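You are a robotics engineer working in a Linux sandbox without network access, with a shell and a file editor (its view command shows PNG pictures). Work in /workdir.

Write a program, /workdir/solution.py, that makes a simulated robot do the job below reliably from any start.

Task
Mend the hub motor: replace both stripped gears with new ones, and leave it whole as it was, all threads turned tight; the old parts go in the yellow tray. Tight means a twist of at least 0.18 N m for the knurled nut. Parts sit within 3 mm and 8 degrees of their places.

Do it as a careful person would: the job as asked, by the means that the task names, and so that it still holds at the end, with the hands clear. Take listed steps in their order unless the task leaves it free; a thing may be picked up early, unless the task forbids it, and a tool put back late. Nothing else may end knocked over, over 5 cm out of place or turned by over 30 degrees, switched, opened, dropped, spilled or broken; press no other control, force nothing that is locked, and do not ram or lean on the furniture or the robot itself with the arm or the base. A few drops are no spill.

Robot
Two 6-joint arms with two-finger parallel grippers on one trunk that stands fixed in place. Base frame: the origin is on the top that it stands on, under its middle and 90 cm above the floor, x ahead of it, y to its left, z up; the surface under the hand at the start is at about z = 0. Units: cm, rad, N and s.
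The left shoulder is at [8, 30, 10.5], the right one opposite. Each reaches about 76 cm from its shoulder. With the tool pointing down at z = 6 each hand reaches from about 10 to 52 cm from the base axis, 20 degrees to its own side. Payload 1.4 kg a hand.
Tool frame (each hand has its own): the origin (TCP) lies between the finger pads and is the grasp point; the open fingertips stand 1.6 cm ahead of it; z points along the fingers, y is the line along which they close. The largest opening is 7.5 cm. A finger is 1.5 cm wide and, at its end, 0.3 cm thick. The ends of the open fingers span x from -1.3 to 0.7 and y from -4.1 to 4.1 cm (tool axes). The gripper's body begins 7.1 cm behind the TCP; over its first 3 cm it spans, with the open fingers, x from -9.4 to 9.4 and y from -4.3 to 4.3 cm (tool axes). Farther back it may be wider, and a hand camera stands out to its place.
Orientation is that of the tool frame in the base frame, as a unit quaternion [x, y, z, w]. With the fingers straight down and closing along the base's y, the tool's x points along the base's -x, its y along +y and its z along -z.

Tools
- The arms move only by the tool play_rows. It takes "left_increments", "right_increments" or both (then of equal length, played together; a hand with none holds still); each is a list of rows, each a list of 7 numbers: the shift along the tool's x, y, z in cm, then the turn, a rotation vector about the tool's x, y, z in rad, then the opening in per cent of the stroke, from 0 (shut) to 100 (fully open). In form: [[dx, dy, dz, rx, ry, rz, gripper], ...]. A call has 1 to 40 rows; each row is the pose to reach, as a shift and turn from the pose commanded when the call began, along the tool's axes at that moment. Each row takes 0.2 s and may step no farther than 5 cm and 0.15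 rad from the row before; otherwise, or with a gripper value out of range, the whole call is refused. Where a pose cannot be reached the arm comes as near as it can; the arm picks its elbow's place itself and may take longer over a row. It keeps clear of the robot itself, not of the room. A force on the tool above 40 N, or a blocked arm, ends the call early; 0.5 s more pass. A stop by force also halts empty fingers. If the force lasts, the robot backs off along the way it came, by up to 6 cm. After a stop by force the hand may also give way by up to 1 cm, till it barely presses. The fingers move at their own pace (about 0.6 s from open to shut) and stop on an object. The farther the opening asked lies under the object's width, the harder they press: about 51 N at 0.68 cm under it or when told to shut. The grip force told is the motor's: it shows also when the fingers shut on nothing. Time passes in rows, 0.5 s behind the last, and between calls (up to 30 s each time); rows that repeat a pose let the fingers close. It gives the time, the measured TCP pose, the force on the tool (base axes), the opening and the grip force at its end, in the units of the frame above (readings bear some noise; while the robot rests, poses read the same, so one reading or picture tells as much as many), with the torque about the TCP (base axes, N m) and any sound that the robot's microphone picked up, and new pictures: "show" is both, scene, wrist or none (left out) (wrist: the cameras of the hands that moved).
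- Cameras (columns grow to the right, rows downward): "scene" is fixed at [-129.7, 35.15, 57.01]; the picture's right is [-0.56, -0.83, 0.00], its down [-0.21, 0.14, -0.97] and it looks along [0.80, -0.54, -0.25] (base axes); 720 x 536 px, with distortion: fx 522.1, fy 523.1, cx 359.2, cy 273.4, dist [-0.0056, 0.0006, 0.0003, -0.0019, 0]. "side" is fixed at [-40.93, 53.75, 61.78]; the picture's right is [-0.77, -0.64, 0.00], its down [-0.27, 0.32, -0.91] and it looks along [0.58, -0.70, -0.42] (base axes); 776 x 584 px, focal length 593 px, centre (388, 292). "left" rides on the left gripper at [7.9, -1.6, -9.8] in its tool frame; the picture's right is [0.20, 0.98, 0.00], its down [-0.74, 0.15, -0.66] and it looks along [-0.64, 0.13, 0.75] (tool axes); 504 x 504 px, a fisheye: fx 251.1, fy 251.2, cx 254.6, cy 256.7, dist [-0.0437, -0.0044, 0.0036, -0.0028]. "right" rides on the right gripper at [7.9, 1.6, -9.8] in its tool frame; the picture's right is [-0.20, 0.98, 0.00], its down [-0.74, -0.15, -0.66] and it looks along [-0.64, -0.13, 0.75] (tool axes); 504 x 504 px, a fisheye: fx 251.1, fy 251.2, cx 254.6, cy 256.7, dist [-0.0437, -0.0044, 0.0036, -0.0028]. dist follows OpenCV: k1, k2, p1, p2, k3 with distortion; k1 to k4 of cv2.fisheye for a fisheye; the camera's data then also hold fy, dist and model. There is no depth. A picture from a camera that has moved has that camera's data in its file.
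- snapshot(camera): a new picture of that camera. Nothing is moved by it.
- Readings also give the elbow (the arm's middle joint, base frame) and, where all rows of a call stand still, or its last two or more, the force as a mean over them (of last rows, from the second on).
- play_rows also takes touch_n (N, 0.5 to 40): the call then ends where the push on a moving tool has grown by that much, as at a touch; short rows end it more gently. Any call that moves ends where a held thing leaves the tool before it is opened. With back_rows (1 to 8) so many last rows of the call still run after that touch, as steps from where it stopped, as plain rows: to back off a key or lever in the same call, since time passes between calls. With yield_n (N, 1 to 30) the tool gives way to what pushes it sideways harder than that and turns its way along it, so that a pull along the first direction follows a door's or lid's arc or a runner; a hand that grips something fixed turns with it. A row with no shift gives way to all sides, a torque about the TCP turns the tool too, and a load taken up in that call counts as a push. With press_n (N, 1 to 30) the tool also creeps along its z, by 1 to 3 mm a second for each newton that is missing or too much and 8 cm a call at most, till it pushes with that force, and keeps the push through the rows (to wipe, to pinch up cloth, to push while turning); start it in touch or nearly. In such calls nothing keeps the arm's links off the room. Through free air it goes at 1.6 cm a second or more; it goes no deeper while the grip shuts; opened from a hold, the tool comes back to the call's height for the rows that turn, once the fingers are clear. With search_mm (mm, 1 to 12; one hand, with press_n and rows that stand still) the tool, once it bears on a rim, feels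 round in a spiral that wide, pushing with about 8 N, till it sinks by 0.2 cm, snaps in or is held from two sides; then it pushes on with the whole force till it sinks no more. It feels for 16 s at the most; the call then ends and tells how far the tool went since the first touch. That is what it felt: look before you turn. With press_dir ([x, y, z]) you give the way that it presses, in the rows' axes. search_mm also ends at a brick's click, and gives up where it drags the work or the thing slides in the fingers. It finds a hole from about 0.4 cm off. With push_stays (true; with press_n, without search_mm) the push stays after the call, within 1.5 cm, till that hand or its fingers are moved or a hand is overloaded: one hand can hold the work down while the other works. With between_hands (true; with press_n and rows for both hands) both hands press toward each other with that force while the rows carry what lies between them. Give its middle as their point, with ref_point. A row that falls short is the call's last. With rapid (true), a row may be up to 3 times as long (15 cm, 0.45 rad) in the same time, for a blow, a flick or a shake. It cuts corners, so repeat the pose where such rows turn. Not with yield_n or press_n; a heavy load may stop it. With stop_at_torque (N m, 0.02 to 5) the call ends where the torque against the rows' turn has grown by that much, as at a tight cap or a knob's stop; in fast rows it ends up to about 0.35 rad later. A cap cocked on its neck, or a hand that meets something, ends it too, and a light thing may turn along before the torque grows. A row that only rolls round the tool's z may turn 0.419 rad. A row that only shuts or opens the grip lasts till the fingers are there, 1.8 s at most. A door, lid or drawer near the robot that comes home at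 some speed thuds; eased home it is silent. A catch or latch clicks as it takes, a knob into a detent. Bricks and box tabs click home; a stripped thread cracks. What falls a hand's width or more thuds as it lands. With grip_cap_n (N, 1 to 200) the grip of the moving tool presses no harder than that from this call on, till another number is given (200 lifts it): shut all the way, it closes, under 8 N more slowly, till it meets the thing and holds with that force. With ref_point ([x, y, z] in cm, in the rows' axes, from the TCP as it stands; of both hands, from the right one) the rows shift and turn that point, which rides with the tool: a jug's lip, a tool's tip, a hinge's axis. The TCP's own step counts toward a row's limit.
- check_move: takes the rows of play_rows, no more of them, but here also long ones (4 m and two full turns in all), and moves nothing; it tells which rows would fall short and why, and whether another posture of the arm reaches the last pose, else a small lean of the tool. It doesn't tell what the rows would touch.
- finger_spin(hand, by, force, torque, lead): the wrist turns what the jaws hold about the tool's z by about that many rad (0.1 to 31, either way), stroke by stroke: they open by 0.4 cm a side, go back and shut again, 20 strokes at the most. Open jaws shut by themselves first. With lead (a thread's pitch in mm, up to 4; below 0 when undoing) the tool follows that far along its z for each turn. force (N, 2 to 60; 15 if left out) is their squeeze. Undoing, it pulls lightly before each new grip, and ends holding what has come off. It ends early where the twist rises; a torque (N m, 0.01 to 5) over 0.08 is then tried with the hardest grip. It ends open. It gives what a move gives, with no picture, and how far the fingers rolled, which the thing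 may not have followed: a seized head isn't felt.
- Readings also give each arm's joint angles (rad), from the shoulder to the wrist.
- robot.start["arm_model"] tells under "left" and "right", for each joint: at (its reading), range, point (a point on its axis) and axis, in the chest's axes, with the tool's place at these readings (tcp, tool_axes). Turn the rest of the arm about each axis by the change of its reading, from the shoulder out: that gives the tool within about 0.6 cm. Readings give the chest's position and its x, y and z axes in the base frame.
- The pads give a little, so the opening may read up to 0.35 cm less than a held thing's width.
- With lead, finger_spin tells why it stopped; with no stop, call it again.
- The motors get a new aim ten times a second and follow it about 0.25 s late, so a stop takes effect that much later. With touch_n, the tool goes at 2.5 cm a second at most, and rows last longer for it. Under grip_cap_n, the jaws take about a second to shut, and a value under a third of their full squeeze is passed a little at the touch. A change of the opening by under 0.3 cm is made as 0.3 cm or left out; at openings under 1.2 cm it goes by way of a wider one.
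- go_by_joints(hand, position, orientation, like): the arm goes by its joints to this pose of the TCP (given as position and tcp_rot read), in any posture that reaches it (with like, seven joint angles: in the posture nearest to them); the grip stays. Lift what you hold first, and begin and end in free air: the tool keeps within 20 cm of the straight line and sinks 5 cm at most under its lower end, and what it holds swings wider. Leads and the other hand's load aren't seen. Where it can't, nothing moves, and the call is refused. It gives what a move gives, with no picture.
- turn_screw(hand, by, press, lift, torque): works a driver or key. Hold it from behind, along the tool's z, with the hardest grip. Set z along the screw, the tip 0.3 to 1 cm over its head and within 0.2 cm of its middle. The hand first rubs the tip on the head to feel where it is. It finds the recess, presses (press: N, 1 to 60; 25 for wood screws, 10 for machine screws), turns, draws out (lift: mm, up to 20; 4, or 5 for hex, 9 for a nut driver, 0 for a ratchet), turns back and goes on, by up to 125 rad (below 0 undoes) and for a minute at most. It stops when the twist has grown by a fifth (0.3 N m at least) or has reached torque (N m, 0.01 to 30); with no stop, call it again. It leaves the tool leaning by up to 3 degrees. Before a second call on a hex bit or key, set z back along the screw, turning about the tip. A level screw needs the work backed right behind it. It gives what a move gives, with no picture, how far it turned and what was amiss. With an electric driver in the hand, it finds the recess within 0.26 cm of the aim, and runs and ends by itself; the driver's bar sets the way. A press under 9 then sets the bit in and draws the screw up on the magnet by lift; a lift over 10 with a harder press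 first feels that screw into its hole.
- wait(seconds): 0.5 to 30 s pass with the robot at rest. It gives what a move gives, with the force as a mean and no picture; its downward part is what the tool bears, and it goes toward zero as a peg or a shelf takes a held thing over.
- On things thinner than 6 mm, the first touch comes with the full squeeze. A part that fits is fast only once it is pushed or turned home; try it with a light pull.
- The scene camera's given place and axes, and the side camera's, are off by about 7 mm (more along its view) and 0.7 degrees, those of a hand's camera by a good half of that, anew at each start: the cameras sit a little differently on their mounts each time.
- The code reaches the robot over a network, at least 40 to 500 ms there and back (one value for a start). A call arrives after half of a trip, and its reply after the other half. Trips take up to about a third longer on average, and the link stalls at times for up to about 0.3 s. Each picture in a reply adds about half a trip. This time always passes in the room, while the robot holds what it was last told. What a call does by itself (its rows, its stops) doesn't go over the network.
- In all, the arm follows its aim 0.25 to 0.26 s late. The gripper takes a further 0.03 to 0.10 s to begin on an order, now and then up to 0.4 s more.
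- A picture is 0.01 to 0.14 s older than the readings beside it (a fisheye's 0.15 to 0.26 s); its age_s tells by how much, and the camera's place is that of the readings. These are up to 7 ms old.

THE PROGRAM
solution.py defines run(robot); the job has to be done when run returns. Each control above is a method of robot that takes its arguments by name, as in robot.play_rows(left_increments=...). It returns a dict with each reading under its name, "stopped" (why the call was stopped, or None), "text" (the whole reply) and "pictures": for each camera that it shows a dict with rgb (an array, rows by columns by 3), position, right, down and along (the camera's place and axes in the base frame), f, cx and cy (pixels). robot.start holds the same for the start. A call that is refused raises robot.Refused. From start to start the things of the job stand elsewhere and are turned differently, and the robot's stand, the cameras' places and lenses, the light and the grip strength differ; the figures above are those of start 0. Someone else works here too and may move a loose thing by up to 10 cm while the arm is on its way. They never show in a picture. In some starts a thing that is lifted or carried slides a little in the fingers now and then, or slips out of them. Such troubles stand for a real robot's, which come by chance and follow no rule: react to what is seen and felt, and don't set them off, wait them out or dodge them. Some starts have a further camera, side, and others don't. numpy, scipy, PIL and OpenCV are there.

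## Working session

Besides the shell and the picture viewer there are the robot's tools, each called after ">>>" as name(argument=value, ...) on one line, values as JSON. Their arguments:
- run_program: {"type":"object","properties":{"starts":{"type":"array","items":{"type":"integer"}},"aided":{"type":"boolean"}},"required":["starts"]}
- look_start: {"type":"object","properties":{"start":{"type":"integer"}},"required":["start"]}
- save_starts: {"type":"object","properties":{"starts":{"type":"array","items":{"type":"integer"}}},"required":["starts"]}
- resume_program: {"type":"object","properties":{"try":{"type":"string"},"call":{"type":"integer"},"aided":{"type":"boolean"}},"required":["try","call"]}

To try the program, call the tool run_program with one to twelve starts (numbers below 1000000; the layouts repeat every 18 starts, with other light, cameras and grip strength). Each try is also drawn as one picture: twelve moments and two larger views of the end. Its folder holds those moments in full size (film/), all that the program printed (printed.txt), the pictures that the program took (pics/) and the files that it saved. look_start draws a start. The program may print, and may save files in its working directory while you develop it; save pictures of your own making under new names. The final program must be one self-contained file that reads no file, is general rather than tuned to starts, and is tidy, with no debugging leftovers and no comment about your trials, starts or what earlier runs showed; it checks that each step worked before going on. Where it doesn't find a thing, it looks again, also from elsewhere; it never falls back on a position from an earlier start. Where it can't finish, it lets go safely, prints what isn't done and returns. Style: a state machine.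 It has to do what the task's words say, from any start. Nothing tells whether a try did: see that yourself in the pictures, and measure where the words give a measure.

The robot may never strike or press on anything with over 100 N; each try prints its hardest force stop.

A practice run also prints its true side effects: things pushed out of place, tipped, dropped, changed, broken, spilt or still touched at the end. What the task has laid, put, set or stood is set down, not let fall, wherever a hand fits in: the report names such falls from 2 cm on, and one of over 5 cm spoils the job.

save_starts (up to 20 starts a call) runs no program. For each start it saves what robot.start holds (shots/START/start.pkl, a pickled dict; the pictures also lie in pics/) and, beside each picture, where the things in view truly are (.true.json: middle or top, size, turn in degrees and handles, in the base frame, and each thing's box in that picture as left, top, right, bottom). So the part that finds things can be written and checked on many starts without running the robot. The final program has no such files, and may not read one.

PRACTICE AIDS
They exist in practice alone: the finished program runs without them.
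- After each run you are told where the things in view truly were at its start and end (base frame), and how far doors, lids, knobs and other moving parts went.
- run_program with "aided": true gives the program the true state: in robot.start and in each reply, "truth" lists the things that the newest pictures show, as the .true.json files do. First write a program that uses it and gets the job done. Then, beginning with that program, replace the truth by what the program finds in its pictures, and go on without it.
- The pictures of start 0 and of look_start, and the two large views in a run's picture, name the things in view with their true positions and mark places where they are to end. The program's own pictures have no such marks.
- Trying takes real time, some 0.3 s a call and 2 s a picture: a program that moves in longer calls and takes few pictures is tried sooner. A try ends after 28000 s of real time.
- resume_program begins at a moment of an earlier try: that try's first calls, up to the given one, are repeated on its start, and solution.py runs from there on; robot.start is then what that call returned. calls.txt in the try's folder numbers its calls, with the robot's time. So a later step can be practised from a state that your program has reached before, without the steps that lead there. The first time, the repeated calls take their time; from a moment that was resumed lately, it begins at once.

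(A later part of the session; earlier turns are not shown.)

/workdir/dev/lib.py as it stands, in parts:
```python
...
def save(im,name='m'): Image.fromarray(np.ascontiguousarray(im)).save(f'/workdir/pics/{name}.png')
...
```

View /tmp/slip.png

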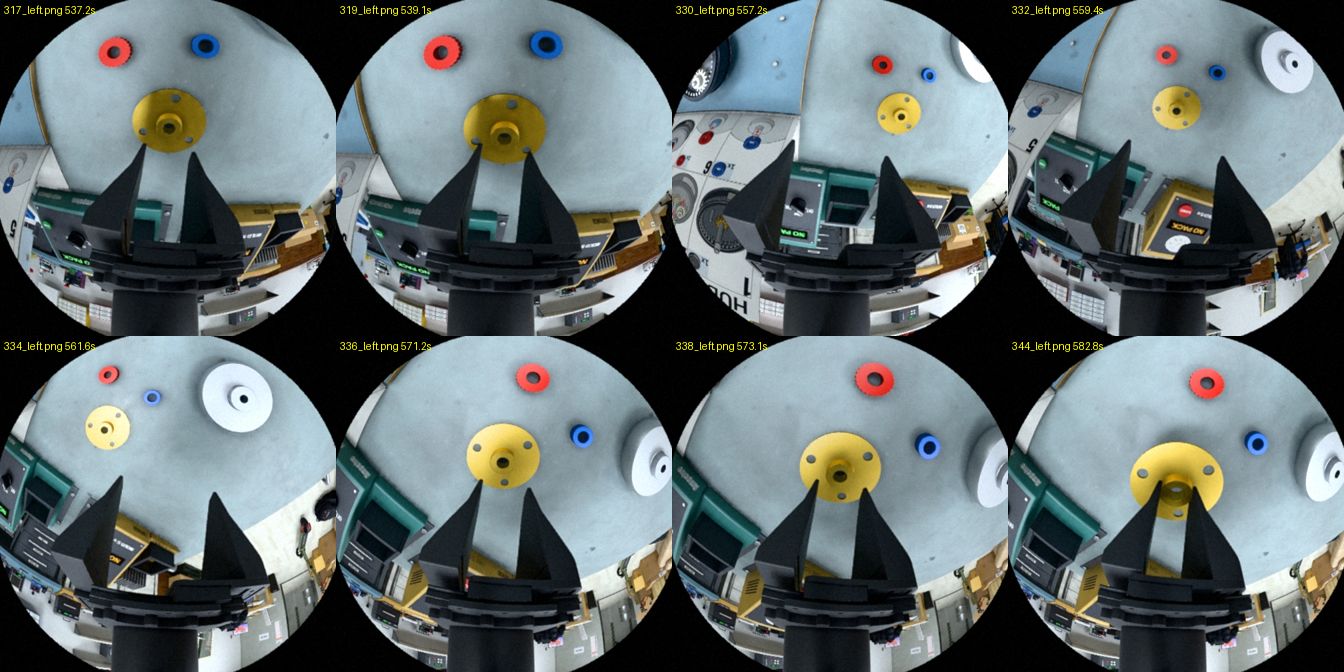

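```bash
cd /workdir; python3 - <<'E'
import re,glob,json
from PIL import Image, ImageDraw
def sheet(run, lo, hi, out):
    fs=sorted(glob.glob(f'runs/{run}/pics/*.png'))
    calls=[l.split() for l in open(f'runs/{run}/calls.txt')]
    snaps=[c for c in calls if c[3]=='snapshot']
    fs=[f for f in fs if not f.split('/')[-1].startswith('000')]
    print(run,len(fs),len(snaps))
    sel=[(f,s) for f,s in zip(fs,snaps) if lo<=float(s[1])<=hi]
    W=320;n=len(sel);cols=4;rows=(n+cols-1)//cols
    im=Image.new('RGB',(W*cols,W*rows))
    for i,(f,s) in enumerate(sel):
        t=Image.open(f).convert('RGB').resize((W,W))
        ImageDraw.Draw(t).text((4,4),f"{f.split('/')[-1]} {s[1]}s",fill=(255,255,0))
        im.paste(t,((i%cols)*W,(i//cols)*W))
    im.save(out)
sheet('034_start18551',280,372,'/tmp/cover.png')
E
```

```text
034_start18551 124 124
```

View /tmp/cover.png

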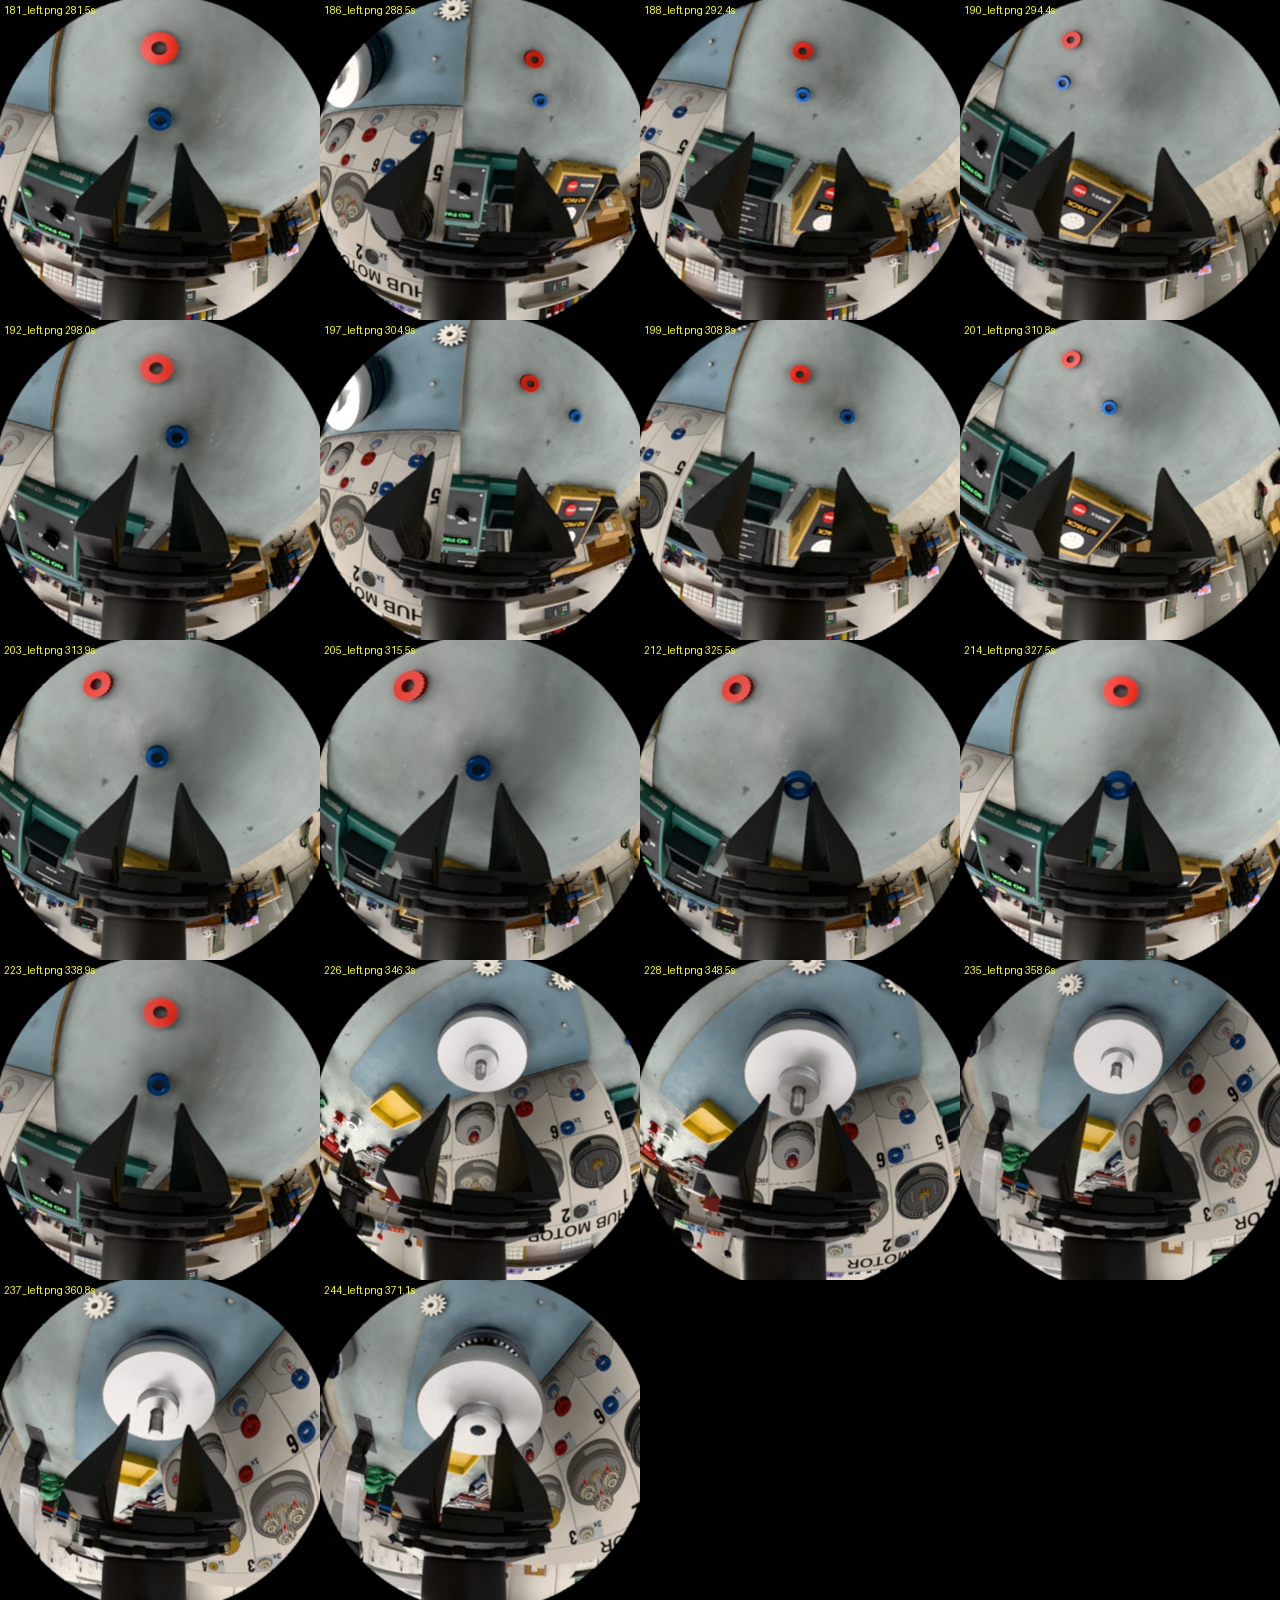

